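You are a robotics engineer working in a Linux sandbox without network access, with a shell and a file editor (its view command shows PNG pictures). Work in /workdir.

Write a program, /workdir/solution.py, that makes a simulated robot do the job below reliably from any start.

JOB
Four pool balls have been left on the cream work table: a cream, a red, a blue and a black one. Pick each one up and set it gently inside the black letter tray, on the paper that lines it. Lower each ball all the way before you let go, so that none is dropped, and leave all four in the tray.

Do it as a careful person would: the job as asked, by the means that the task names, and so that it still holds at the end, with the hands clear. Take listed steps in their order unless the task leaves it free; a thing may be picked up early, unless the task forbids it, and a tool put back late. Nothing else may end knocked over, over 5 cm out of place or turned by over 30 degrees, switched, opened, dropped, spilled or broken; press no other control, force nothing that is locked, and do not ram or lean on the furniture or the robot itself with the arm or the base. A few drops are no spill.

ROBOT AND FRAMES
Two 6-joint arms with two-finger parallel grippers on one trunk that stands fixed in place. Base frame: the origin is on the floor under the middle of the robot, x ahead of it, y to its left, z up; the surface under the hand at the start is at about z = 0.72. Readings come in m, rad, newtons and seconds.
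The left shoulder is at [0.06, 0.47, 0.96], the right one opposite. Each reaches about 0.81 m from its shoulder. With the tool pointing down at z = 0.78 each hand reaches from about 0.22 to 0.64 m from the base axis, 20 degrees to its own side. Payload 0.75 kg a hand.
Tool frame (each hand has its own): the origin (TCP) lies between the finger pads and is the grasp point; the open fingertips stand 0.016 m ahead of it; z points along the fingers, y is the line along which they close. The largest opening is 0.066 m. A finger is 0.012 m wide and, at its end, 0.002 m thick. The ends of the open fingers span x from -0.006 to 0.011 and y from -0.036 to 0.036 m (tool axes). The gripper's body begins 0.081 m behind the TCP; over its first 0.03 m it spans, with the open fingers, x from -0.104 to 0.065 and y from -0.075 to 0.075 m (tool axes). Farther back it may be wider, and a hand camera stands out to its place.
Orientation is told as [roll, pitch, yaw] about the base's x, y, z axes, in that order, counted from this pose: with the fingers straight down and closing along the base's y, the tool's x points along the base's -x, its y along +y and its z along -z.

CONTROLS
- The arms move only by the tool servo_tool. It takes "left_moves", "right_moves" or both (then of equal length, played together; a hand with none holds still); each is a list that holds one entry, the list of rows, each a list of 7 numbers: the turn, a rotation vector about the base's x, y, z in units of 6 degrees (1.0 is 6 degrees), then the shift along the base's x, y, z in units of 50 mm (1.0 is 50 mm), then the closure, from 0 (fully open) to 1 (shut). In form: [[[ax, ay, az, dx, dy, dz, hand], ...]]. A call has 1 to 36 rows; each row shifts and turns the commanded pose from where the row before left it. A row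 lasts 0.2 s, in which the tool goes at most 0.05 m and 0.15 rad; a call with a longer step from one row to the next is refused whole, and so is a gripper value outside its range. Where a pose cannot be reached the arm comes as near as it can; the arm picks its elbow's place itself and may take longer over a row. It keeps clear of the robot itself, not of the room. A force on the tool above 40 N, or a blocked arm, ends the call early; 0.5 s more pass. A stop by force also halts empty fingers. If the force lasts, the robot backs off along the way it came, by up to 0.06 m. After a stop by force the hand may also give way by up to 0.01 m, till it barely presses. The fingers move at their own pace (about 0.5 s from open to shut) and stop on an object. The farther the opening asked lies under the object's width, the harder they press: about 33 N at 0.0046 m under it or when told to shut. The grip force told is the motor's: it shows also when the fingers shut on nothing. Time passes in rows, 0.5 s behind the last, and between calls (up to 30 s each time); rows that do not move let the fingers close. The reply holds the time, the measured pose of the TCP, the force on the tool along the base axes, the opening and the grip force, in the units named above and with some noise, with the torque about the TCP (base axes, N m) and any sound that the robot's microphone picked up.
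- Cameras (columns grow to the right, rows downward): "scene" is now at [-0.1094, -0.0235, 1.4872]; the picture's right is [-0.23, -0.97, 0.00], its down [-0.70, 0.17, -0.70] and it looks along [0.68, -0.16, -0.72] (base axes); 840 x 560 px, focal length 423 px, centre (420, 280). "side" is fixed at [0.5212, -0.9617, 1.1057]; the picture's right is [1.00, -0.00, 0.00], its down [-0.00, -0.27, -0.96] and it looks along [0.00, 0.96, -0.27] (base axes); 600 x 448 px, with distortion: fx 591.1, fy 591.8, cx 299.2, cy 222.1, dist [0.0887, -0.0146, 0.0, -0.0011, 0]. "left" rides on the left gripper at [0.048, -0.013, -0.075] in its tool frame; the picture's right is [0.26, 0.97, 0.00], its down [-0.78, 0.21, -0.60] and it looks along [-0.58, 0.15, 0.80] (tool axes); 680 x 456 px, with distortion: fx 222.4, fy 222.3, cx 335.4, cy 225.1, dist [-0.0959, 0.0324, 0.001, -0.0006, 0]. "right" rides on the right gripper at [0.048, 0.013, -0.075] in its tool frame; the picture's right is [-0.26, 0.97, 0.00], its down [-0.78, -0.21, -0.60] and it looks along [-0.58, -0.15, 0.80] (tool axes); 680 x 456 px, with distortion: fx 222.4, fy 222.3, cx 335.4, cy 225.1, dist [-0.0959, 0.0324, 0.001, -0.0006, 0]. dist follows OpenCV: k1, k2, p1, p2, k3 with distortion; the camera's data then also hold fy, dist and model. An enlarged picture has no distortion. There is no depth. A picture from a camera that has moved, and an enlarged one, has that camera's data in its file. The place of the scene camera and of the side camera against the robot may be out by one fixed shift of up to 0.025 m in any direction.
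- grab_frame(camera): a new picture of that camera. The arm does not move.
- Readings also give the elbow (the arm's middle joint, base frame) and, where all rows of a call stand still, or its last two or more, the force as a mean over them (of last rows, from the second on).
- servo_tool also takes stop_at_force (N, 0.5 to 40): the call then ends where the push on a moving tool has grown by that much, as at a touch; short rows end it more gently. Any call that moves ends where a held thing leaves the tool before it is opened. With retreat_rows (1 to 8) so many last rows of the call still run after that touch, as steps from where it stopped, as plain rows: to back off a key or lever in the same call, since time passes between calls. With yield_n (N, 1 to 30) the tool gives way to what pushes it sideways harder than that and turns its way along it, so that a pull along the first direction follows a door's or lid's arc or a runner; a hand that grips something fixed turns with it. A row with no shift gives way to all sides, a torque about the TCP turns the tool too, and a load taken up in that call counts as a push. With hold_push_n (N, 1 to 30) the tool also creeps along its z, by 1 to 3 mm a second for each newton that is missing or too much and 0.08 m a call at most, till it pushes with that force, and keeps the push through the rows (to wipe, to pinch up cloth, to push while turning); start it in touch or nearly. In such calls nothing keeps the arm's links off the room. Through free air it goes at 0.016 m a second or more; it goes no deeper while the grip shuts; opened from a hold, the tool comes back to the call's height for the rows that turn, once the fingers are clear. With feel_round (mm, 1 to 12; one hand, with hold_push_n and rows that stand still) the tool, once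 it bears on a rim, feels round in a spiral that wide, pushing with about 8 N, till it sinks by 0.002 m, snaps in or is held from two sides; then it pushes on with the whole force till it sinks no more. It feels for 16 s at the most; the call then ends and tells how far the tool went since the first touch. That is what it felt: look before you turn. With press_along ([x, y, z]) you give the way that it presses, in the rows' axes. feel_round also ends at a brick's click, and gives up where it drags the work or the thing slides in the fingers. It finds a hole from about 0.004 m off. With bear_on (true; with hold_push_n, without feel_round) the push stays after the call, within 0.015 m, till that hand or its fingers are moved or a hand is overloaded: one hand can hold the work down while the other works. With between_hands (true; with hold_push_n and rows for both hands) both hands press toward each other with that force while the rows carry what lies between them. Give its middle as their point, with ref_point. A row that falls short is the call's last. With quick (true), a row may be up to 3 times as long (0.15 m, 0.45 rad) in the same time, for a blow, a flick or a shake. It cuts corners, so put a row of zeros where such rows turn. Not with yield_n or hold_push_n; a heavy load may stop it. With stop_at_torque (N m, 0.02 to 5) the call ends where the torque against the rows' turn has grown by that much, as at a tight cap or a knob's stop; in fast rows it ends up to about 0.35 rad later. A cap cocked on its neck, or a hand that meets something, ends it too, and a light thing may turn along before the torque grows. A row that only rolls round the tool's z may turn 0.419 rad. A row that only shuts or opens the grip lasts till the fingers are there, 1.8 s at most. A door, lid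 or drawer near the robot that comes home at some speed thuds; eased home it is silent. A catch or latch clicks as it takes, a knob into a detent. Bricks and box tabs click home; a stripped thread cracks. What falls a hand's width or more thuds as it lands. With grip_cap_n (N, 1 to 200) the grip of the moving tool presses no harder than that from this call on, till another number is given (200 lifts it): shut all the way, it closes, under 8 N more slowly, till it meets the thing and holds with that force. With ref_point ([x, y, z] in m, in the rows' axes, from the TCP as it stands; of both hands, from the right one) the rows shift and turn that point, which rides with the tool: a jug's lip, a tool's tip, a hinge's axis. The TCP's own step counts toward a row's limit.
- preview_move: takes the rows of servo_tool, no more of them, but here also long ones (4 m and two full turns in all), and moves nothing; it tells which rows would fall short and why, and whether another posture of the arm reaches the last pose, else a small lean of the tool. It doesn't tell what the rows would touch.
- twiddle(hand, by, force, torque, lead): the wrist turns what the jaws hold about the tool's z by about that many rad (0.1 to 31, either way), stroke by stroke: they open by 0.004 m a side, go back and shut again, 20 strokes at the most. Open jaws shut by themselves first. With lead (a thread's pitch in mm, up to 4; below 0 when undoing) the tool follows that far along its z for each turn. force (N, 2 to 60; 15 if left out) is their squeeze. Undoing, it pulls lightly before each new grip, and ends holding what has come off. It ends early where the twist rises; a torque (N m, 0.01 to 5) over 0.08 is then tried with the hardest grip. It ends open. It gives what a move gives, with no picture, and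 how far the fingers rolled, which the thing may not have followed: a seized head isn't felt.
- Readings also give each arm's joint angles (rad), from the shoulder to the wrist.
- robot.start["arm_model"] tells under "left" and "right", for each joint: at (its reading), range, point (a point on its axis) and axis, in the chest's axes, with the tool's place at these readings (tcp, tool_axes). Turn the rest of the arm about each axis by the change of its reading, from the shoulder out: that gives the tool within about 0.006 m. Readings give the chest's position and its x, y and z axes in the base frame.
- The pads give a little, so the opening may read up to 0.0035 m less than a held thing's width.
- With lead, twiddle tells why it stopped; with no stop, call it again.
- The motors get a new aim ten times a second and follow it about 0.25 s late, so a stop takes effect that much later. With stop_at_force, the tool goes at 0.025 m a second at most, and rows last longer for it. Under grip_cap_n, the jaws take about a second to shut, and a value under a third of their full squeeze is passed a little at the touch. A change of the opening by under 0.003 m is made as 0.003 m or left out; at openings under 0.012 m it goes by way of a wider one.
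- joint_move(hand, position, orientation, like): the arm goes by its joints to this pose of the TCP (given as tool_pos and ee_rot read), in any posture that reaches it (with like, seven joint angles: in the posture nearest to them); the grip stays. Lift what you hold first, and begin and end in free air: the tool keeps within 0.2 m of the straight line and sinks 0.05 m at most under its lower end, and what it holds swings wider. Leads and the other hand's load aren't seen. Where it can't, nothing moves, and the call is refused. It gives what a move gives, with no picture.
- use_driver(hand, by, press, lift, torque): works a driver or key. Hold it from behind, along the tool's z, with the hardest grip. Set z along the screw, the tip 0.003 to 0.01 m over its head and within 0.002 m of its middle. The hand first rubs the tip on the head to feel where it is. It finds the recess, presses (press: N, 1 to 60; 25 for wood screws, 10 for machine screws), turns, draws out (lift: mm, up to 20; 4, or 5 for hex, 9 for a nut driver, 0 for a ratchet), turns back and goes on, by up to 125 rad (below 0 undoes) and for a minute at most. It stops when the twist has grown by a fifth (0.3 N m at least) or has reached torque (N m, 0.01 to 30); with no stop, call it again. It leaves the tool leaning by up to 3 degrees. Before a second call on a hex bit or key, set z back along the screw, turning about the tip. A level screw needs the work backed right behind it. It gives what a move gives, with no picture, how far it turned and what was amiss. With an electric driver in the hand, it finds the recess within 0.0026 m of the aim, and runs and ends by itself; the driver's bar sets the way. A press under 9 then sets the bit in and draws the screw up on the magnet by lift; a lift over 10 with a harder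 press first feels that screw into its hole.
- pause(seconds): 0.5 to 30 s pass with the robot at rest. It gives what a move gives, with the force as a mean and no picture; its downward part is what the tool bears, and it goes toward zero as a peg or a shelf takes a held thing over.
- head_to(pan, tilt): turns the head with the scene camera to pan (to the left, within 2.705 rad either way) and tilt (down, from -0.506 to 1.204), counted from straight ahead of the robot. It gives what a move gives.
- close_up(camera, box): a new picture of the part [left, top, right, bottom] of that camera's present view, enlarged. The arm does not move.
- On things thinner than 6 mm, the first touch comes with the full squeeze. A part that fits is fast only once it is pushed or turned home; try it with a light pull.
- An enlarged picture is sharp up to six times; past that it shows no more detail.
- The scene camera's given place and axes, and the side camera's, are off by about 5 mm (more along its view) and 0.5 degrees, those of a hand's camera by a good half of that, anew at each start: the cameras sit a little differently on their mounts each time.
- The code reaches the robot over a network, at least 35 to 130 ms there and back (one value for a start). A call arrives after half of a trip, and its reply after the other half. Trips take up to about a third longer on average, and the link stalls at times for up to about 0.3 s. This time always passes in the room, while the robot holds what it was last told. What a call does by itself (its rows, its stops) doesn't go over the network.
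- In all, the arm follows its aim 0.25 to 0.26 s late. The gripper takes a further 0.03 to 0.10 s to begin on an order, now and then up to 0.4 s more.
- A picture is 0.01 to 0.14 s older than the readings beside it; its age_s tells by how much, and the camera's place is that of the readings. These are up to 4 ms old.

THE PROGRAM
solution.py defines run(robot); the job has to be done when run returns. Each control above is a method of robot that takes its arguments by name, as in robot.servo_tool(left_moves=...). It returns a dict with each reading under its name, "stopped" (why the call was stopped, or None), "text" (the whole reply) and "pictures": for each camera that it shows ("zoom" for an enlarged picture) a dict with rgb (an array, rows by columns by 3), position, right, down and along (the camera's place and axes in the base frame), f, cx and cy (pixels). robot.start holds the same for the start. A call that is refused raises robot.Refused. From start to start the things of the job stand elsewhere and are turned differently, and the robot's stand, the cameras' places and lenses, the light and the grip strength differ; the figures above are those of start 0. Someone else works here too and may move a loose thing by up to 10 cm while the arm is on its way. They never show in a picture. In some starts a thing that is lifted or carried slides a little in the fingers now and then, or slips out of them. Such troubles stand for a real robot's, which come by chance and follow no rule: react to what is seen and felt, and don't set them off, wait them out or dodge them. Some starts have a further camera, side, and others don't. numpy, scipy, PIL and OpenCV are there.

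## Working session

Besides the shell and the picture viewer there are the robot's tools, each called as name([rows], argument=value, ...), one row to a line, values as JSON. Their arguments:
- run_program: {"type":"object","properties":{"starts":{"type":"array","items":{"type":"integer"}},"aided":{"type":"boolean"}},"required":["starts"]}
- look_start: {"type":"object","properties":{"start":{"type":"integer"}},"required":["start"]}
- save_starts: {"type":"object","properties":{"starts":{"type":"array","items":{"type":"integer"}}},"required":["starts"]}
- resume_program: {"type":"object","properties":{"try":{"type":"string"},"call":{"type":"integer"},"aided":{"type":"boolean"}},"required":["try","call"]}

Start 0 reads:
time_s: 0.0
left_tool_pos: [0.2767, 0.0872, 1.0827]
left_ee_rot: [0.011, 0.007, -0.002]
left_ft_force: [0.2, -0.5, -0.1]
left_ft_torque: [0.02, 0.03, 0.03]
left_grip_width: 0.0659
left_gripper_force: 0.0
left_joint angles: [1.056, 0.307, 0.0, 1.082, 0.002, 1.766, 1.052]
left_elbow: [0.1331, 0.3419, 1.2279]
right_tool_pos: [0.3082, -0.1744, 1.0643]
right_ee_rot: [-0.009, 0.007, 0.0]
right_ft_force: [0.8, 0.6, 1.0]
right_ft_torque: [0.06, -0.06, 0.03]
right_grip_width: 0.0659
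right_gripper_force: 0.1
right_joint angles: [0.873, 0.098, 0.0, 1.435, 0.0, 1.62, 0.871]
right_elbow: [0.117, -0.4021, 1.253]
chest position: [-0.0, -0.0, 0.9598]
chest axes: [[1.0, -0.0002, 0.0], [0.0002, 1.0, 0.0], [0.0, 0.0, 1.0]]
head pan, tilt: [-0.236, 0.801]
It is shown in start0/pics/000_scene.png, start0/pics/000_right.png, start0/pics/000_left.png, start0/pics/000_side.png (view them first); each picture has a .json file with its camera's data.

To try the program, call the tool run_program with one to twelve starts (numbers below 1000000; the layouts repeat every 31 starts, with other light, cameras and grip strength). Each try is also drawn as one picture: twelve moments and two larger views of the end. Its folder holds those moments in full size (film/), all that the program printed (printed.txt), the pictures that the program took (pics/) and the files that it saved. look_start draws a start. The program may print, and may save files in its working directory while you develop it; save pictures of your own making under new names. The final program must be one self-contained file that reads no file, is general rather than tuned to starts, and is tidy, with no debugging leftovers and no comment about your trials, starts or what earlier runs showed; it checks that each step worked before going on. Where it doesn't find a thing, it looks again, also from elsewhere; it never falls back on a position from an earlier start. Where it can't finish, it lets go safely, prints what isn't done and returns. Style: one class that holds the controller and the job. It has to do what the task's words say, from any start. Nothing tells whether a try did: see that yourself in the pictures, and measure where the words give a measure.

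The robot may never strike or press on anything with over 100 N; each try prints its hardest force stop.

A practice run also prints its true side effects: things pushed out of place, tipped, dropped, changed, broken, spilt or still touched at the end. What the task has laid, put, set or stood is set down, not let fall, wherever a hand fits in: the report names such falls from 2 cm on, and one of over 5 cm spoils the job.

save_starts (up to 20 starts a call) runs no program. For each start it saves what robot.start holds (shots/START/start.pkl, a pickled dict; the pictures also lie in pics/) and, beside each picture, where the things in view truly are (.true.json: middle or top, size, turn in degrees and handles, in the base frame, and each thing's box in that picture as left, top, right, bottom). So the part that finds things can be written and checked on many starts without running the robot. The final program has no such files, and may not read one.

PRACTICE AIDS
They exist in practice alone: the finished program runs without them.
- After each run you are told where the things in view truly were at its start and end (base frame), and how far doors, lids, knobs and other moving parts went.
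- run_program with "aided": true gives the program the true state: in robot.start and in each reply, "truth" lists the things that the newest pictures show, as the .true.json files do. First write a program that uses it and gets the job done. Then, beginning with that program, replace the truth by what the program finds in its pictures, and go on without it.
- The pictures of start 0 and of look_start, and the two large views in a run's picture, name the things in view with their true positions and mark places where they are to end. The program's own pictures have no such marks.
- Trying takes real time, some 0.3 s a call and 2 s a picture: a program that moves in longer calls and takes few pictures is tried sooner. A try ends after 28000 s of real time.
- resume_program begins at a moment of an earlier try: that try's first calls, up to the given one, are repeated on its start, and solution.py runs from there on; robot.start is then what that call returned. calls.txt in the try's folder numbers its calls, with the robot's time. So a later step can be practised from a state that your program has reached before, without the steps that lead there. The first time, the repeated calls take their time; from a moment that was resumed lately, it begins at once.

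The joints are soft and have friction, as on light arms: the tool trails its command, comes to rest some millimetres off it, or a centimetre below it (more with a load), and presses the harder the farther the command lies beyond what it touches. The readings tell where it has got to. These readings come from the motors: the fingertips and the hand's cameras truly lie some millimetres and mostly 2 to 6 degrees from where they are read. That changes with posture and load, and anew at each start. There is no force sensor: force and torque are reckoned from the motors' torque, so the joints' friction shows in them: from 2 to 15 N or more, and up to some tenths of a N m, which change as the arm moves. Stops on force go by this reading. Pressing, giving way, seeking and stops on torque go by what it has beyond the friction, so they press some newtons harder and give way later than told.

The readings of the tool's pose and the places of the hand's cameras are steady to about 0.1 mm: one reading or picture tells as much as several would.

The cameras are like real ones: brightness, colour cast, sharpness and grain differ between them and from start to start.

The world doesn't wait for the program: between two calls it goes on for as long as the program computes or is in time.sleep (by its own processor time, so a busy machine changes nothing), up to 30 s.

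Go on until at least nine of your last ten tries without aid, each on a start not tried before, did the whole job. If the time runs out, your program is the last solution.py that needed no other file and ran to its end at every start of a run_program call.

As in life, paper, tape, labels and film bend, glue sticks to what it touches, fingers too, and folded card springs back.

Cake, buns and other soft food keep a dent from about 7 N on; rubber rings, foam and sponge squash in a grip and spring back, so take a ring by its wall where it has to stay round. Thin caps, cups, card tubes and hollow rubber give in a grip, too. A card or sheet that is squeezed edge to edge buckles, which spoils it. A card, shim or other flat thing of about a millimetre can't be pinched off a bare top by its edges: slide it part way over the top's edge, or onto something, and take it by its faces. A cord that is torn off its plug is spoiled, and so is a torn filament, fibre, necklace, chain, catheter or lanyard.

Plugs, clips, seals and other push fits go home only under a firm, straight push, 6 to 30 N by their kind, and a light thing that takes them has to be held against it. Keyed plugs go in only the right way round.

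```bash
cd /workdir; ls -laR . | head -50; cat start0/pics/*.json; nproc; free -g; python3 -c "import cv2,scipy,numpy;print(cv2.__version__,scipy.__version__,numpy.__version__)"
```

```text
.:
total 16
drwxr-xr-x  4 agent agent 4096 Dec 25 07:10 .
drwxr-xr-x 22 root  root  4096 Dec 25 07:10 ..
drwxr-xr-x  2 agent agent 4096 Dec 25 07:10 pics
drwxr-xr-x  3 agent agent 4096 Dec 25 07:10 start0

./pics:
total 8
drwxr-xr-x 2 agent agent 4096 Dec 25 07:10 .
drwxr-xr-x 4 agent agent 4096 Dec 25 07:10 ..

./start0:
total 12
drwxr-xr-x 3 agent agent 4096 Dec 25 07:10 .
drwxr-xr-x 4 agent agent 4096 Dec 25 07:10 ..
drwxr-xr-x 2 agent agent 4096 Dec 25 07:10 pics

./start0/pics:
total 1788
drwxr-xr-x 2 agent agent   4096 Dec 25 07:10 .
drwxr-xr-x 3 agent agent   4096 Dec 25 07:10 ..
-rw-r--r-- 1 agent agent    274 Jan  1  1970 000_left.json
-rw-r--r-- 1 agent agent 459704 Jan  1  1970 000_left.png
-rw-r--r-- 1 agent agent    278 Jan  1  1970 000_right.json
-rw-r--r-- 1 agent agent 333386 Jan  1  1970 000_right.png
-rw-r--r-- 1 agent agent    200 Jan  1  1970 000_scene.json
-rw-r--r-- 1 agent agent 633544 Jan  1  1970 000_scene.png
-rw-r--r-- 1 agent agent    272 Jan  1  1970 000_side.json
-rw-r--r-- 1 agent agent 369080 Jan  1  1970 000_side.png
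{"position": [0.2287, 0.0736, 1.1581], "right": [-0.2533, 0.9673, 0.012], "down": [0.7804, 0.197, 0.5934], "along": [0.5717, 0.1597, -0.8047], "f": 222.4, "cx": 335.4, "cy": 225.1, "fy": 222.3, "dist": [-0.0959, 0.0324, 0.001, -0.0006, 0], "model": "radial", "age_s": 0.027}{"position": [0.2617, -0.1614, 1.1393], "right": [0.2562, 0.9666, -0.0101], "down": [0.7801, -0.2005, 0.5926], "along": [0.5708, -0.1597, -0.8054], "f": 222.4, "cx": 335.4, "cy": 225.1, "fy": 222.3, "dist": [-0.0959, 0.0324, 0.001, -0.0006, 0], "model": "radial", "age_s": 0.04}{"position": [-0.1094, -0.0235, 1.4872], "right": [-0.2343, -0.9722, 0.0], "down": [-0.6987, 0.1684, -0.6954], "along": [0.676, -0.1629, -0.7187], "f": 423.2, "cx": 420.0, "cy": 280.0, "age_s": 0.035}{"position": [0.5212, -0.9617, 1.1057], "right": [1.0, -0.0026, 0.0], "down": [-0.0007, -0.2651, -0.9642], "along": [0.0025, 0.9642, -0.2651], "f": 591.1, "cx": 299.2, "cy": 222.1, "fy": 591.8, "dist": [0.0887, -0.0146, 0.0, -0.0011, 0], "model": "radial", "age_s": 0.021}2
               total        used        free      shared  buff/cache   available
Mem:               3           0           3           0           0           3
Swap:              0           0           0
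4.12.0 1.16.1 2.3.5
```

View /workdir/start0/pics/000_scene.png

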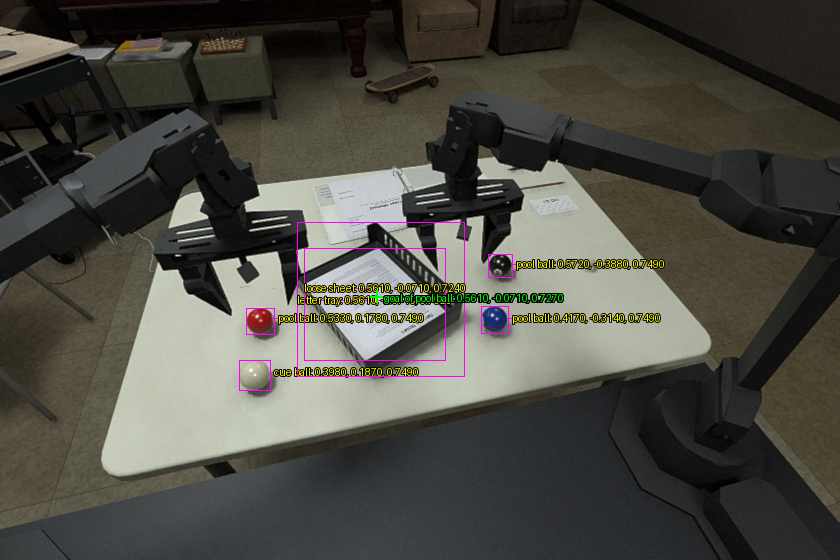

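View /workdir/start0/pics/000_right.png

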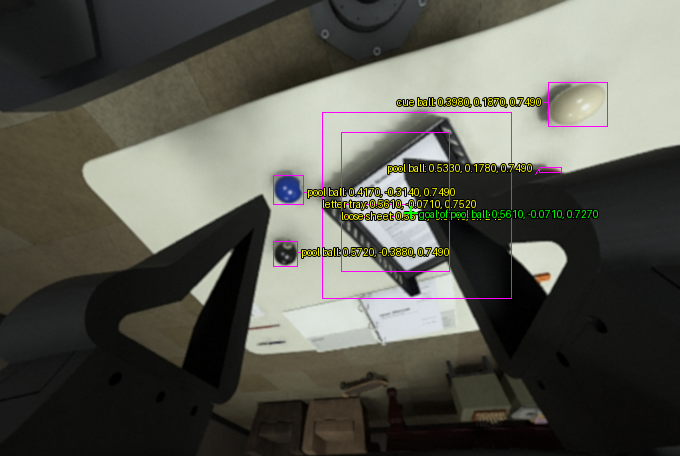

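View /workdir/start0/pics/000_left.png

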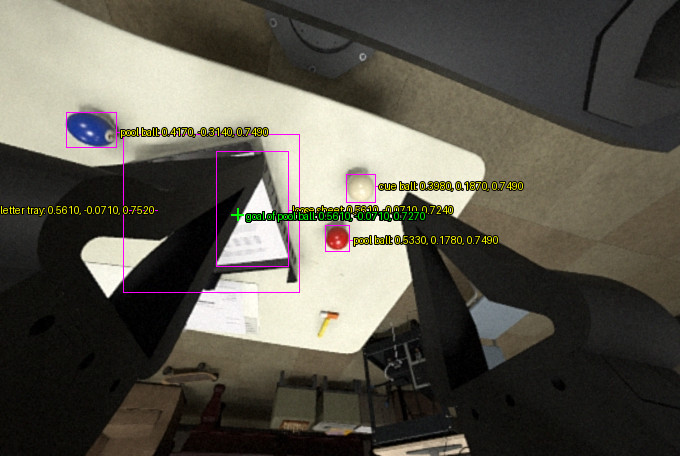

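View /workdir/start0/pics/000_side.png

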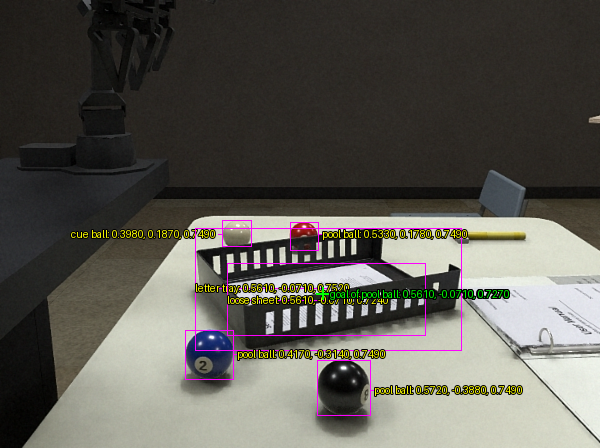

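save_starts(starts=[0,1,2,3,4,5,6,7,8,9,10,11,12,13,14,15,16,17,18,19])

```text
shots/0: start.pkl, pics/000_scene.true.json, pics/000_right.true.json, pics/000_left.true.json, pics/000_side.true.json
shots/1: start.pkl, pics/000_scene.true.json, pics/000_right.true.json, pics/000_left.true.json, pics/000_side.true.json
shots/2: start.pkl, pics/000_scene.true.json, pics/000_right.true.json, pics/000_left.true.json, pics/000_side.true.json
shots/3: start.pkl, pics/000_scene.true.json, pics/000_right.true.json, pics/000_left.true.json, pics/000_side.true.json
shots/4: start.pkl, pics/000_scene.true.json, pics/000_right.true.json, pics/000_left.true.json, pics/000_side.true.json
shots/5: start.pkl, pics/000_scene.true.json, pics/000_right.true.json, pics/000_left.true.json, pics/000_side.true.json
shots/6: start.pkl, pics/000_scene.true.json, pics/000_right.true.json, pics/000_left.true.json, pics/000_side.true.json
shots/7: start.pkl, pics/000_scene.true.json, pics/000_right.true.json, pics/000_left.true.json, pics/000_side.true.json
shots/8: start.pkl, pics/000_scene.true.json, pics/000_right.true.json, pics/000_left.true.json, pics/000_side.true.json
shots/9: start.pkl, pics/000_scene.true.json, pics/000_right.true.json, pics/000_left.true.json, pics/000_side.true.json
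shots/10: start.pkl, pics/000_scene.true.json, pics/000_right.true.json, pics/000_left.true.json, pics/000_side.true.json
shots/11: start.pkl, pics/000_scene.true.json, pics/000_right.true.json, pics/000_left.true.json, pics/000_side.true.json
shots/12: start.pkl, pics/000_scene.true.json, pics/000_right.true.json, pics/000_left.true.json, pics/000_side.true.json
shots/13: start.pkl, pics/000_scene.true.json, pics/000_right.true.json, pics/000_left.true.json, pics/000_side.true.json
shots/14: start.pkl, pics/000_scene.true.json, pics/000_right.true.json, pics/000_left.true.json, pics/000_side.true.json
shots/15: start.pkl, pics/000_scene.true.json, pics/000_right.true.json, pics/000_left.true.json, pics/000_side.true.json
shots/16: start.pkl, pics/000_scene.true.json, pics/000_right.true.json, pics/000_left.true.json, pics/000_side.true.json
shots/17: start.pkl, pics/000_scene.true.json, pics/000_right.true.json, pics/000_left.true.json, pics/000_side.true.json
shots/18: start.pkl, pics/000_scene.true.json, pics/000_right.true.json, pics/000_left.true.json, pics/000_side.true.json
shots/19: start.pkl, pics/000_scene.true.json, pics/000_right.true.json, pics/000_left.true.json, pics/000_side.true.json
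```

```bash
cd /workdir; ls shots/0 shots/0/pics; cat shots/0/pics/000_scene.true.json; python3 -c "
import pickle
s=pickle.load(open('shots/0/start.pkl','rb'))
for k,v in s.items():
    if k=='pictures':
        for c,p in v.items(): print(c,{a:(b.shape if hasattr(b,'shape') and a=='rgb' else b) for a,b in p.items()})
    else: print(k,repr(v))
"
for i in $(seq 0 19); do ls shots/$i/pics | tr '\n' ' '; echo; done
```

```text
shots/0:
pics
start.pkl

shots/0/pics:
000_left.json
000_left.png
000_left.true.json
000_right.json
000_right.png
000_right.true.json
000_scene.json
000_scene.png
000_scene.true.json
000_side.json
000_side.png
000_side.true.json
{"time_s": 0.0, "things": [{"name": "cue ball", "centre": [0.398, 0.187, 0.749], "size": [0.057, 0.057, 0.057], "yaw": 40.0, "tilt": 0, "foot_top_z": [0.72, 0.777], "box": [239, 360, 270, 390]}, {"name": "letter tray", "centre": [0.561, -0.071, 0.752], "size": [0.255, 0.345, 0.065], "yaw": 114.0, "tilt": 0, "foot_top_z": [0.72, 0.785], "box": [297, 222, 464, 376]}, {"name": "pool ball", "centre": [0.533, 0.178, 0.749], "size": [0.057, 0.057, 0.057], "yaw": -88.0, "tilt": 0, "foot_top_z": [0.72, 0.777], "box": [246, 308, 274, 334]}, {"name": "pool ball", "centre": [0.417, -0.314, 0.749], "size": [0.057, 0.057, 0.057], "yaw": 84.0, "tilt": 0, "foot_top_z": [0.72, 0.777], "box": [481, 306, 508, 333]}, {"name": "pool ball", "centre": [0.572, -0.388, 0.749], "size": [0.057, 0.057, 0.057], "yaw": 147.0, "tilt": 0, "foot_top_z": [0.72, 0.777], "box": [488, 254, 512, 277]}, {"name": "loose sheet", "centre": [0.561, -0.071, 0.724], "corners": [[0.732, -0.113, 0.724], [0.645, 0.084, 0.724], [0.39, -0.029, 0.724], [0.477, -0.226, 0.724]], "top_z": 0.725, "own_corners": [[0.732, -0.113, 0.724], [0.645, 0.084, 0.724], [0.39, -0.029, 0.724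], [0.477, -0.226, 0.724]], "lies_open": 1.0, "box": [304, 248, 445, 360]}]}stopped None
text 'time_s: 0.0\nleft_tool_pos: [0.2767, 0.0872, 1.0827]\nleft_ee_rot: [0.011, 0.007, -0.002]\nleft_ft_force: [0.2, -0.5, -0.1]\nleft_ft_torque: [0.02, 0.03, 0.03]\nleft_grip_width: 0.0659\nleft_gripper_force: 0.0\nleft_joint angles: [1.056, 0.307, 0.0, 1.082, 0.002, 1.766, 1.052]\nleft_elbow: [0.1331, 0.3419, 1.2279]\nright_tool_pos: [0.3082, -0.1744, 1.0643]\nright_ee_rot: [-0.009, 0.007, 0.0]\nright_ft_force: [0.8, 0.6, 1.0]\nright_ft_torque: [0.06, -0.06, 0.03]\nright_grip_width: 0.0659\nright_gripper_force: 0.1\nright_joint angles: [0.873, 0.098, 0.0, 1.435, 0.0, 1.62, 0.871]\nright_elbow: [0.117, -0.4021, 1.253]\nchest position: [-0.0, -0.0, 0.9598]\nchest axes: [[1.0, -0.0002, 0.0], [0.0002, 1.0, 0.0], [0.0, 0.0, 1.0]]\nhead pan, tilt: [-0.236, 0.801]'
time_s 0.0
left_tool_pos [0.2767, 0.0872, 1.0827]
left_ee_rot [0.011, 0.007, -0.002]
left_ft_force [0.2, -0.5, -0.1]
left_ft_torque [0.02, 0.03, 0.03]
left_grip_width 0.0659
left_gripper_force 0.0
left_joint angles [1.056, 0.307, 0.0, 1.082, 0.002, 1.766, 1.052]
left_elbow [0.1331, 0.3419, 1.2279]
right_tool_pos [0.3082, -0.1744, 1.0643]
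right_ee_rot [-0.009, 0.007, 0.0]
right_ft_force [0.8, 0.6, 1.0]
right_ft_torque [0.06, -0.06, 0.03]
right_grip_width 0.0659
right_gripper_force 0.1
right_joint angles [0.873, 0.098, 0.0, 1.435, 0.0, 1.62, 0.871]
right_elbow [0.117, -0.4021, 1.253]
chest position [-0.0, -0.0, 0.9598]
chest axes [[1.0, -0.0002, 0.0], [0.0002, 1.0, 0.0], [0.0, 0.0, 1.0]]
head pan, tilt [-0.236, 0.801]
scene {'position': array([-0.1094, -0.0235,  1.4872]), 'right': array([-0.2343, -0.9722,  0.    ]), 'down': array([-0.6987,  0.1684, -0.6954]), 'along': array([ 0.676 , -0.1629, -0.7187]), 'f': 423.2, 'cx': 420.0, 'cy': 280.0, 'age_s': 0.035, 'rgb': (560, 840, 3)}
right {'position': array([ 0.2617, -0.1614,  1.1393]), 'right': array([ 0.2562,  0.9666, -0.0101]), 'down': array([ 0.7801, -0.2005,  0.5926]), 'along': array([ 0.5708, -0.1597, -0.8054]), 'f': 222.4, 'cx': 335.4, 'cy': 225.1, 'fy': 222.3, 'dist': array([-0.0959,  0.0324,  0.001 , -0.0006,  0.    ]), 'model': 'radial', 'age_s': 0.04, 'rgb': (456, 680, 3)}
left {'position': array([0.2287, 0.0736, 1.1581]), 'right': array([-0.2533,  0.9673,  0.012 ]), 'down': array([0.7804, 0.197 , 0.5934]), 'along': array([ 0.5717,  0.1597, -0.8047]), 'f': 222.4, 'cx': 335.4, 'cy': 225.1, 'fy': 222.3, 'dist': array([-0.0959,  0.0324,  0.001 , -0.0006,  0.    ]), 'model': 'radial', 'age_s': 0.027, 'rgb': (456, 680, 3)}
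side {'position': array([ 0.5212, -0.9617,  1.1057]), 'right': array([ 1.    , -0.0026,  0.    ]), 'down': array([-7.000e-04, -2.651e-01, -9.642e-01]), 'along': array([ 0.0025,  0.9642, -0.2651]), 'f': 591.1, 'cx': 299.2, 'cy': 222.1, 'fy': 591.8, 'dist': array([ 0.0887, -0.0146,  0.    , -0.0011,  0.    ]), 'model': 'radial', 'age_s': 0.021, 'rgb': (448, 600, 3)}
arm_model {'left': {'at': [1.05523, 0.30665, 0.0, 1.08176, 0.00192, 1.76592, 1.05243], 'range': [[-3.05433, 3.05433], [-1.81514, 1.22173], [0.0, 0.0], [0.03491, 3.10669], [-3.05433, 3.05433], [-1.8326, 2.19911], [-3.05433, 3.05433]], 'point': [[0.06, 0.47, -0.0481], [0.06, 0.47, 0.0], [0.06, 0.47, 0.0], [0.1326, 0.3418, 0.268], [0.2296, 0.1707, 0.3043], [0.2781, 0.0852, 0.3224], [0.2773, 0.0862, 0.2177]], 'axis': [[0.0, 0.0, -1.0], [0.87, 0.493, 0.0], [0.0, 0.0, 0.0], [0.87, 0.493, 0.0], [-0.4849, 0.8556, -0.1814], [0.8702, 0.4928, -0.0018], [0.0079, -0.0102, 0.9999]], 'slides': [False, False, False, False, False, False, False], 'tcp': [0.2766, 0.0872, 0.1227], 'tool_axes': [[-1.0, 0.0022, 0.0071], [0.0023, 0.9999, 0.0101], [-0.0071, 0.0101, -0.9999]]}, 'right': {'at': [0.87232, 0.09844, 0.0, 1.43484, 0.00052, 1.62054, 0.87109], 'range': [[-3.05433, 3.05433], [-1.81514, 1.22173], [0.0, 0.0], [0.03491, 3.10669], [-3.05433, 3.05433], [-1.8326, 2.19911], [-3.05433, 3.05433]], 'point': [[0.06, -0.47, -0.048], [0.06, -0.47, 0.0], [0.06, -0.47, 0.0], [0.1171, -0.402, 0.2927], [0.2456, -0.249, 0.3002], [0.3099, -0.1725, 0.304], [0.309, -0.1734, 0.1992]], 'axis': [[0.0, 0.0, 1.0], [-0.7658, 0.6431, 0.0], [0.0, 0.0, 0.0], [-0.7658, 0.6431, 0.0], [0.6427, 0.7652, 0.0376], [-0.7658, 0.6431, 0.0005], [-0.0082, -0.009, -0.9999]], 'slides': [False, False, False, False, False, False, False], 'tcp': [0.3083, -0.1743, 0.1042],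 'tool_axes': [[-1.0, -0.0004, 0.0074], [-0.0004, 1.0, -0.009], [-0.0074, -0.009, -0.9999]]}}
000_left.json 000_left.png 000_left.true.json 000_right.json 000_right.png 000_right.true.json 000_scene.json 000_scene.png 000_scene.true.json 000_side.json 000_side.png 000_side.true.json 
000_left.json 000_left.png 000_left.true.json 000_right.json 000_right.png 000_right.true.json 000_scene.json 000_scene.png 000_scene.true.json 000_side.json 000_side.png 000_side.true.json 
000_left.json 000_left.png 000_left.true.json 000_right.json 000_right.png 000_right.true.json 000_scene.json 000_scene.png 000_scene.true.json 000_side.json 000_side.png 000_side.true.json 
000_left.json 000_left.png 000_left.true.json 000_right.json 000_right.png 000_right.true.json 000_scene.json 000_scene.png 000_scene.true.json 000_side.json 000_side.png 000_side.true.json 
000_left.json 000_left.png 000_left.true.json 000_right.json 000_right.png 000_right.true.json 000_scene.json 000_scene.png 000_scene.true.json 000_side.json 000_side.png 000_side.true.json 
000_left.json 000_left.png 000_left.true.json 000_right.json 000_right.png 000_right.true.json 000_scene.json 000_scene.png 000_scene.true.json 000_side.json 000_side.png 000_side.true.json 
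000_left.json 000_left.png 000_left.true.json 000_right.json 000_right.png 000_right.true.json 000_scene.json 000_scene.png 000_scene.true.json 000_side.json 000_side.png 000_side.true.json 
000_left.json 000_left.png 000_left.true.json 000_right.json 000_right.png 000_right.true.json 000_scene.json 000_scene.png 000_scene.true.json 000_side.json 000_side.png 000_side.true.json 
000_left.json 000_left.png 000_left.true.json 000_right.json 000_right.png 000_right.true.json 000_scene.json 000_scene.png 000_scene.true.json 000_side.json 000_side.png 000_side.true.json 
000_left.json 000_left.png 000_left.true.json 000_right.json 000_right.png 000_right.true.json 000_scene.json 000_scene.png 000_scene.true.json 000_side.json 000_side.png 000_side.true.json 
000_left.json 000_left.png 000_left.true.json 000_right.json 000_right.png 000_right.true.json 000_scene.json 000_scene.png 000_scene.true.json 000_side.json 000_side.png 000_side.true.json 
000_left.json 000_left.png 000_left.true.json 000_right.json 000_right.png 000_right.true.json 000_scene.json 000_scene.png 000_scene.true.json 000_side.json 000_side.png 000_side.true.json 
000_left.json 000_left.png 000_left.true.json 000_right.json 000_right.png 000_right.true.json 000_scene.json 000_scene.png 000_scene.true.json 000_side.json 000_side.png 000_side.true.json 
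000_left.json 000_left.png 000_left.true.json 000_right.json 000_right.png 000_right.true.json 000_scene.json 000_scene.png 000_scene.true.json 000_side.json 000_side.png 000_side.true.json 
000_left.json 000_left.png 000_left.true.json 000_right.json 000_right.png 000_right.true.json 000_scene.json 000_scene.png 000_scene.true.json 000_side.json 000_side.png 000_side.true.json 
000_left.json 000_left.png 000_left.true.json 000_right.json 000_right.png 000_right.true.json 000_scene.json 000_scene.png 000_scene.true.json 000_side.json 000_side.png 000_side.true.json 
000_left.json 000_left.png 000_left.true.json 000_right.json 000_right.png 000_right.true.json 000_scene.json 000_scene.png 000_scene.true.json 000_side.json 000_side.png 000_side.true.json 
000_left.json 000_left.png 000_left.true.json 000_right.json 000_right.png 000_right.true.json 000_scene.json 000_scene.png 000_scene.true.json 000_side.json 000_side.png 000_side.true.json 
000_left.json 000_left.png 000_left.true.json 000_right.json 000_right.png 000_right.true.json 000_scene.json 000_scene.png 000_scene.true.json 000_side.json 000_side.png 000_side.true.json 
000_left.json 000_left.png 000_left.true.json 000_right.json 000_right.png 000_right.true.json 000_scene.json 000_scene.png 000_scene.true.json 000_side.json 000_side.png 000_side.true.json 
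```

```bash
cd /workdir; mkdir -p dev; cat > dev/mont.py <<'E'
import sys,cv2,numpy as np
def mont(files,out,cols,scale=1.0,labels=None):
    ims=[]
    for i,f in enumerate(files):
        im=cv2.imread(f) if isinstance(f,str) else f.copy()
        im=cv2.resize(im,None,fx=scale,fy=scale,interpolation=cv2.INTER_AREA)
        if labels: cv2.putText(im,str(labels[i]),(4,16),0,0.55,(0,255,255),1)
        ims.append(im)
    h=max(i.shape[0] for i in ims);w=max(i.shape[1] for i in ims)
    rows=(len(ims)+cols-1)//cols
    M=np.zeros((h*rows,w*cols,3),np.uint8)
    for k,i in enumerate(ims): M[k//cols*h:k//cols*h+i.shape[0],k%cols*w:k%cols*w+i.shape[1]]=i
    cv2.imwrite(out,M)
E
cd dev; python3 -c "
from mont import *
mont(['../shots/%d/pics/000_scene.png'%i for i in range(0,9)],'m1.png',3,0.75,list(range(0,9)))
mont(['../shots/%d/pics/000_scene.png'%i for i in range(9,20)],'m2.png',3,0.7,list(range(9,20)))
import json,pickle
for i in range(20):
    T={}
    s=pickle.load(open('../shots/%d/start.pkl'%i,'rb'))
    t=json.load(open('../shots/%d/pics/000_scene.true.json'%i))['things']
    print(i,s['left_tool_pos'],s['right_tool_pos'],s['head pan, tilt'],s['pictures']['scene']['position'],s['pictures']['scene']['f'],s['pictures']['left']['f'], s['chest position'])
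    for x in t: print('    ',x['name'],x['centre'],x.get('size'),x.get('yaw'))
"
```

```text
0 [0.2767, 0.0872, 1.0827] [0.3082, -0.1744, 1.0643] [-0.236, 0.801] [-0.1094 -0.0235  1.4872] 423.2 222.4 [-0.0, -0.0, 0.9598]
     cue ball [0.398, 0.187, 0.749] [0.057, 0.057, 0.057] 40.0
     letter tray [0.561, -0.071, 0.752] [0.255, 0.345, 0.065] 114.0
     pool ball [0.533, 0.178, 0.749] [0.057, 0.057, 0.057] -88.0
     pool ball [0.417, -0.314, 0.749] [0.057, 0.057, 0.057] 84.0
     pool ball [0.572, -0.388, 0.749] [0.057, 0.057, 0.057] 147.0
     loose sheet [0.561, -0.071, 0.724] None None
1 [0.3556, 0.2209, 1.05] [0.3212, -0.1491, 1.0353] [-0.063, 0.901] [-0.1139 -0.0058  1.4776] 337.3 222.4 [0.0001, 0.0002, 0.96]
     cue ball [0.381, 0.377, 0.749] [0.057, 0.057, 0.057] 97.0
     letter tray [0.488, 0.004, 0.752] [0.255, 0.345, 0.065] -77.0
     pool ball [0.54, 0.235, 0.749] [0.057, 0.057, 0.057] -123.0
     pool ball [0.384, -0.208, 0.749] [0.057, 0.057, 0.057] -84.0
     pool ball [0.473, -0.236, 0.749] [0.057, 0.057, 0.057] -17.0
     loose sheet [0.488, 0.004, 0.724] None None
2 [0.3255, 0.1398, 1.0329] [0.3155, -0.1615, 1.0376] [-0.169, 1.058] [-0.1282 -0.0134  1.464 ] 335.8 222.4 [-0.0001, 0.0001, 0.9602]
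     cue ball [0.265, 0.278, 0.749] [0.057, 0.057, 0.057] -152.0
     letter tray [0.514, -0.016, 0.752] [0.255, 0.345, 0.065] -17.0
     pool ball [0.485, 0.267, 0.749] [0.057, 0.057, 0.057] -140.0
     pool ball [0.368, -0.274, 0.749] [0.057, 0.057, 0.057] -102.0
     pool ball [0.576, -0.276, 0.749] [0.057, 0.057, 0.057] -38.0
     loose sheet [0.514, -0.016, 0.724] None None
3 [0.3436, 0.0855, 0.9961] [0.309, -0.1729, 1.0755] [-0.201, 0.768] [-0.1064 -0.0203  1.4906] 319.1 222.4 [-0.0001, 0.0, 0.96]
     cue ball [0.527, 0.213, 0.749] [0.057, 0.057, 0.057] 88.0
     letter tray [0.595, -0.066, 0.752] [0.255, 0.345, 0.065] 75.0
     pool ball [0.707, 0.185, 0.749] [0.057, 0.057, 0.057] 145.0
     pool ball [0.594, -0.294, 0.749] [0.057, 0.057, 0.057] 162.0
     pool ball [0.712, -0.342, 0.749] [0.057, 0.057, 0.057] -168.0
     loose sheet [0.595, -0.066, 0.724] None None
4 [0.2874, 0.0432, 1.057] [0.4062, -0.2978, 1.0737] [-0.154, 0.864] [-0.1121 -0.0146  1.4811] 430.1 222.4 [-0.0, 0.0, 0.96]
     cue ball [0.409, 0.146, 0.749] [0.057, 0.057, 0.057] -162.0
     letter tray [0.541, -0.073, 0.752] [0.255, 0.345, 0.065] 102.0
     pool ball [0.656, 0.143, 0.749] [0.057, 0.057, 0.057] 159.0
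     pool ball [0.336, -0.388, 0.749] [0.057, 0.057, 0.057] 73.0
     pool ball [0.494, -0.438, 0.749] [0.057, 0.057, 0.057] -177.0
     loose sheet [0.541, -0.073, 0.724] None None
5 [0.2861, 0.0469, 1.0452] [0.3604, -0.2121, 1.0033] [-0.312, 0.789] [-0.1106 -0.0312  1.4886] 422.7 222.4 [-0.0, -0.0, 0.9601]
     cue ball [0.359, 0.162, 0.749] [0.057, 0.057, 0.057] 68.0
     letter tray [0.537, -0.05, 0.752] [0.255, 0.345, 0.065] -88.0
     pool ball [0.575, 0.164, 0.749] [0.057, 0.057, 0.057] -100.0
     pool ball [0.468, -0.321, 0.749] [0.057, 0.057, 0.057] 3.0
     pool ball [0.571, -0.442, 0.749] [0.057, 0.057, 0.057] -154.0
     loose sheet [0.537, -0.05, 0.724] None None
6 [0.3488, 0.0558, 0.9698] [0.3538, -0.2237, 0.9987] [-0.346, 0.906] [-0.1197 -0.0315  1.4771] 411.4 222.4 [-0.0001, -0.0002, 0.9602]
     cue ball [0.391, 0.15, 0.749] [0.057, 0.057, 0.057] 139.0
     letter tray [0.46, -0.047, 0.752] [0.255, 0.345, 0.065] 88.0
     pool ball [0.508, 0.143, 0.749] [0.057, 0.057, 0.057] 129.0
     pool ball [0.464, -0.336, 0.749] [0.057, 0.057, 0.057] 58.0
     pool ball [0.504, -0.448, 0.749] [0.057, 0.057, 0.057] -29.0
     loose sheet [0.46, -0.047, 0.724] None None
7 [0.2734, 0.0972, 1.0648] [0.2627, -0.1228, 1.0909] [0.08, 0.974] [-0.12   0.007  1.471] 400.3 222.4 [-0.0001, -0.0001, 0.96]
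     cue ball [0.479, 0.28, 0.749] [0.057, 0.057, 0.057] 142.0
     letter tray [0.467, 0.01, 0.752] [0.255, 0.345, 0.065] -76.0
     pool ball [0.594, 0.309, 0.749] [0.057, 0.057, 0.057] 42.0
     pool ball [0.34, -0.217, 0.749] [0.057, 0.057, 0.057] -22.0
     pool ball [0.536, -0.303, 0.749] [0.057, 0.057, 0.057] 98.0
     loose sheet [0.467, 0.01, 0.724] None None
8 [0.3325, 0.1219, 1.0483] [0.3169, -0.1585, 1.0375] [-0.086, 0.934] [-0.1167 -0.0076  1.4746] 400.8 222.4 [0.0, -0.0, 0.96]
     cue ball [0.379, 0.343, 0.749] [0.057, 0.057, 0.057] 87.0
     letter tray [0.528, -0.011, 0.752] [0.255, 0.345, 0.065] 1.0
     pool ball [0.481, 0.311, 0.749] [0.057, 0.057, 0.057] 110.0
     pool ball [0.439, -0.255, 0.749] [0.057, 0.057, 0.057] 155.0
     pool ball [0.577, -0.269, 0.749] [0.057, 0.057, 0.057] 20.0
     loose sheet [0.528, -0.011, 0.724] None None
9 [0.3403, 0.0997, 1.0252] [0.4047, -0.2283, 1.0151] [0.098, 1.031] [-0.1251  0.008   1.4661] 436.7 222.4 [-0.0001, -0.0001, 0.96]
     cue ball [0.493, 0.253, 0.749] [0.057, 0.057, 0.057] 74.0
     letter tray [0.47, 0.039, 0.752] [0.255, 0.345, 0.065] 78.0
     pool ball [0.61, 0.247, 0.749] [0.057, 0.057, 0.057] -82.0
     pool ball [0.388, -0.296, 0.749] [0.057, 0.057, 0.057] 131.0
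     pool ball [0.604, -0.342, 0.749] [0.057, 0.057, 0.057] 111.0
     loose sheet [0.47, 0.039, 0.724] None None
10 [0.3259, 0.1389, 1.01] [0.34, -0.0981, 0.9699] [0.033, 0.761] [-0.1041  0.0034  1.4913] 340.3 222.4 [0.0001, -0.0, 0.9598]
     cue ball [0.402, 0.343, 0.749] [0.057, 0.057, 0.057] 131.0
     letter tray [0.43, 0.052, 0.752] [0.255, 0.345, 0.065] 88.0
     pool ball [0.456, 0.255, 0.749] [0.057, 0.057, 0.057] -180.0
     pool ball [0.397, -0.206, 0.749] [0.057, 0.057, 0.057] 38.0
     pool ball [0.566, -0.252, 0.749] [0.057, 0.057, 0.057] -54.0
     loose sheet [0.43, 0.052, 0.724] None None
11 [0.3891, 0.1535, 0.9701] [0.3273, -0.1367, 1.0371] [0.045, 0.984] [-0.1205  0.0039  1.4702] 374.0 222.4 [-0.0001, -0.0002, 0.9601]
     cue ball [0.425, 0.204, 0.749] [0.057, 0.057, 0.057] 156.0
     letter tray [0.503, -0.002, 0.752] [0.255, 0.345, 0.065] -83.0
     pool ball [0.534, 0.224, 0.749] [0.057, 0.057, 0.057] 59.0
     pool ball [0.495, -0.257, 0.749] [0.057, 0.057, 0.057] -103.0
     pool ball [0.547, -0.387, 0.749] [0.057, 0.057, 0.057] -77.0
     loose sheet [0.503, -0.002, 0.724] None None
12 [0.328, 0.1341, 1.047] [0.323, -0.1448, 1.0656] [-0.26, 0.833] [-0.112  -0.0252  1.4841] 315.8 222.4 [0.0001, -0.0001, 0.9599]
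     cue ball [0.3, 0.251, 0.749] [0.057, 0.057, 0.057] 107.0
     letter tray [0.497, -0.019, 0.752] [0.255, 0.345, 0.065] -126.0
     pool ball [0.452, 0.281, 0.749] [0.057, 0.057, 0.057] 121.0
     pool ball [0.382, -0.277, 0.749] [0.057, 0.057, 0.057] -146.0
     pool ball [0.508, -0.279, 0.749] [0.057, 0.057, 0.057] 132.0
     loose sheet [0.497, -0.019, 0.724] None None
13 [0.3329, 0.1232, 1.053] [0.3638, -0.2063, 1.028] [0.063, 0.887] [-0.1129  0.006   1.4789] 398.7 222.4 [0.0001, 0.0, 0.9599]
     cue ball [0.409, 0.238, 0.749] [0.057, 0.057, 0.057] 153.0
     letter tray [0.479, -0.017, 0.752] [0.255, 0.345, 0.065] 99.0
     pool ball [0.499, 0.192, 0.749] [0.057, 0.057, 0.057] -116.0
     pool ball [0.406, -0.276, 0.749] [0.057, 0.057, 0.057] 28.0
     pool ball [0.498, -0.339, 0.749] [0.057, 0.057, 0.057] 85.0
     loose sheet [0.479, -0.017, 0.724] None None
14 [0.3334, 0.7112, 1.0521] [0.3283, -0.131, 1.0196] [0.26, 0.77] [-0.1079  0.0264  1.4905] 360.4 222.4 [0.0, 0.0001, 0.96]
     cue ball [0.516, 0.263, 0.749] [0.057, 0.057, 0.057] -95.0
     letter tray [0.478, -0.012, 0.752] [0.255, 0.345, 0.065] 80.0
     pool ball [0.6, 0.253, 0.749] [0.057, 0.057, 0.057] 117.0
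     pool ball [0.502, -0.271, 0.749] [0.057, 0.057, 0.057] -64.0
     pool ball [0.731, -0.308, 0.749] [0.057, 0.057, 0.057] 154.0
     loose sheet [0.478, -0.012, 0.724] None None
15 [0.3418, 0.092, 1.0078] [0.3159, -0.159, 1.0797] [-0.337, 0.712] [-0.1069 -0.035   1.4965] 339.6 222.4 [0.0, 0.0001, 0.9601]
     cue ball [0.446, 0.141, 0.749] [0.057, 0.057, 0.057] 102.0
     letter tray [0.536, -0.045, 0.752] [0.255, 0.345, 0.065] 87.0
     pool ball [0.687, 0.16, 0.749] [0.057, 0.057, 0.057] 44.0
     pool ball [0.38, -0.236, 0.749] [0.057, 0.057, 0.057] 91.0
     pool ball [0.482, -0.419, 0.749] [0.057, 0.057, 0.057] 155.0
     loose sheet [0.536, -0.045, 0.724] None None
16 [0.3535, 0.2235, 1.0496] [0.2805, -0.0738, 1.0637] [0.295, 0.927] [-0.1198  0.0265  1.4752] 410.1 222.4 [-0.0001, -0.0002, 0.96]
     cue ball [0.307, 0.289, 0.749] [0.057, 0.057, 0.057] 20.0
     letter tray [0.446, 0.034, 0.752] [0.255, 0.345, 0.065] 62.0
     pool ball [0.542, 0.364, 0.749] [0.057, 0.057, 0.057] 155.0
     pool ball [0.496, -0.211, 0.749] [0.057, 0.057, 0.057] -98.0
     pool ball [0.675, -0.215, 0.749] [0.057, 0.057, 0.057] 173.0
     loose sheet [0.446, 0.034, 0.724] None None
17 [0.3236, 0.1449, 1.0638] [0.3378, -0.104, 1.0158] [0.159, 0.899] [-0.1148  0.0147  1.4778] 342.4 222.4 [0.0, -0.0001, 0.9599]
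     cue ball [0.482, 0.317, 0.749] [0.057, 0.057, 0.057] -131.0
     letter tray [0.416, 0.079, 0.752] [0.255, 0.345, 0.065] 81.0
     pool ball [0.708, 0.216, 0.749] [0.057, 0.057, 0.057] -148.0
     pool ball [0.441, -0.279, 0.749] [0.057, 0.057, 0.057] 37.0
     pool ball [0.672, -0.296, 0.749] [0.057, 0.057, 0.057] 124.0
     loose sheet [0.416, 0.079, 0.724] None None
18 [0.3138, 0.1656, 1.0694] [0.3383, -0.104, 0.9961] [-0.042, 0.829] [-0.1086 -0.004   1.4845] 333.0 222.4 [-0.0001, 0.0002, 0.96]
     cue ball [0.458, 0.308, 0.749] [0.057, 0.057, 0.057] 91.0
     letter tray [0.535, -0.002, 0.752] [0.255, 0.345, 0.065] -83.0
     pool ball [0.594, 0.304, 0.749] [0.057, 0.057, 0.057] -53.0
     pool ball [0.341, -0.244, 0.749] [0.057, 0.057, 0.057] -163.0
     pool ball [0.542, -0.322, 0.749] [0.057, 0.057, 0.057] -15.0
     loose sheet [0.535, -0.002, 0.724] None None
19 [0.3251, 0.1407, 1.018] [0.2649, -0.1182, 1.0904] [0.318, 0.892] [-0.1178  0.0293  1.4784] 333.7 222.4 [-0.0001, -0.0, 0.9599]
     cue ball [0.432, 0.306, 0.749] [0.057, 0.057, 0.057] -112.0
     letter tray [0.502, 0.008, 0.752] [0.255, 0.345, 0.065] 103.0
     pool ball [0.569, 0.357, 0.749] [0.057, 0.057, 0.057] 68.0
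     pool ball [0.376, -0.25, 0.749] [0.057, 0.057, 0.057] 160.0
     pool ball [0.559, -0.264, 0.749] [0.057, 0.057, 0.057] 88.0
     loose sheet [0.502, 0.008, 0.724] None None
```

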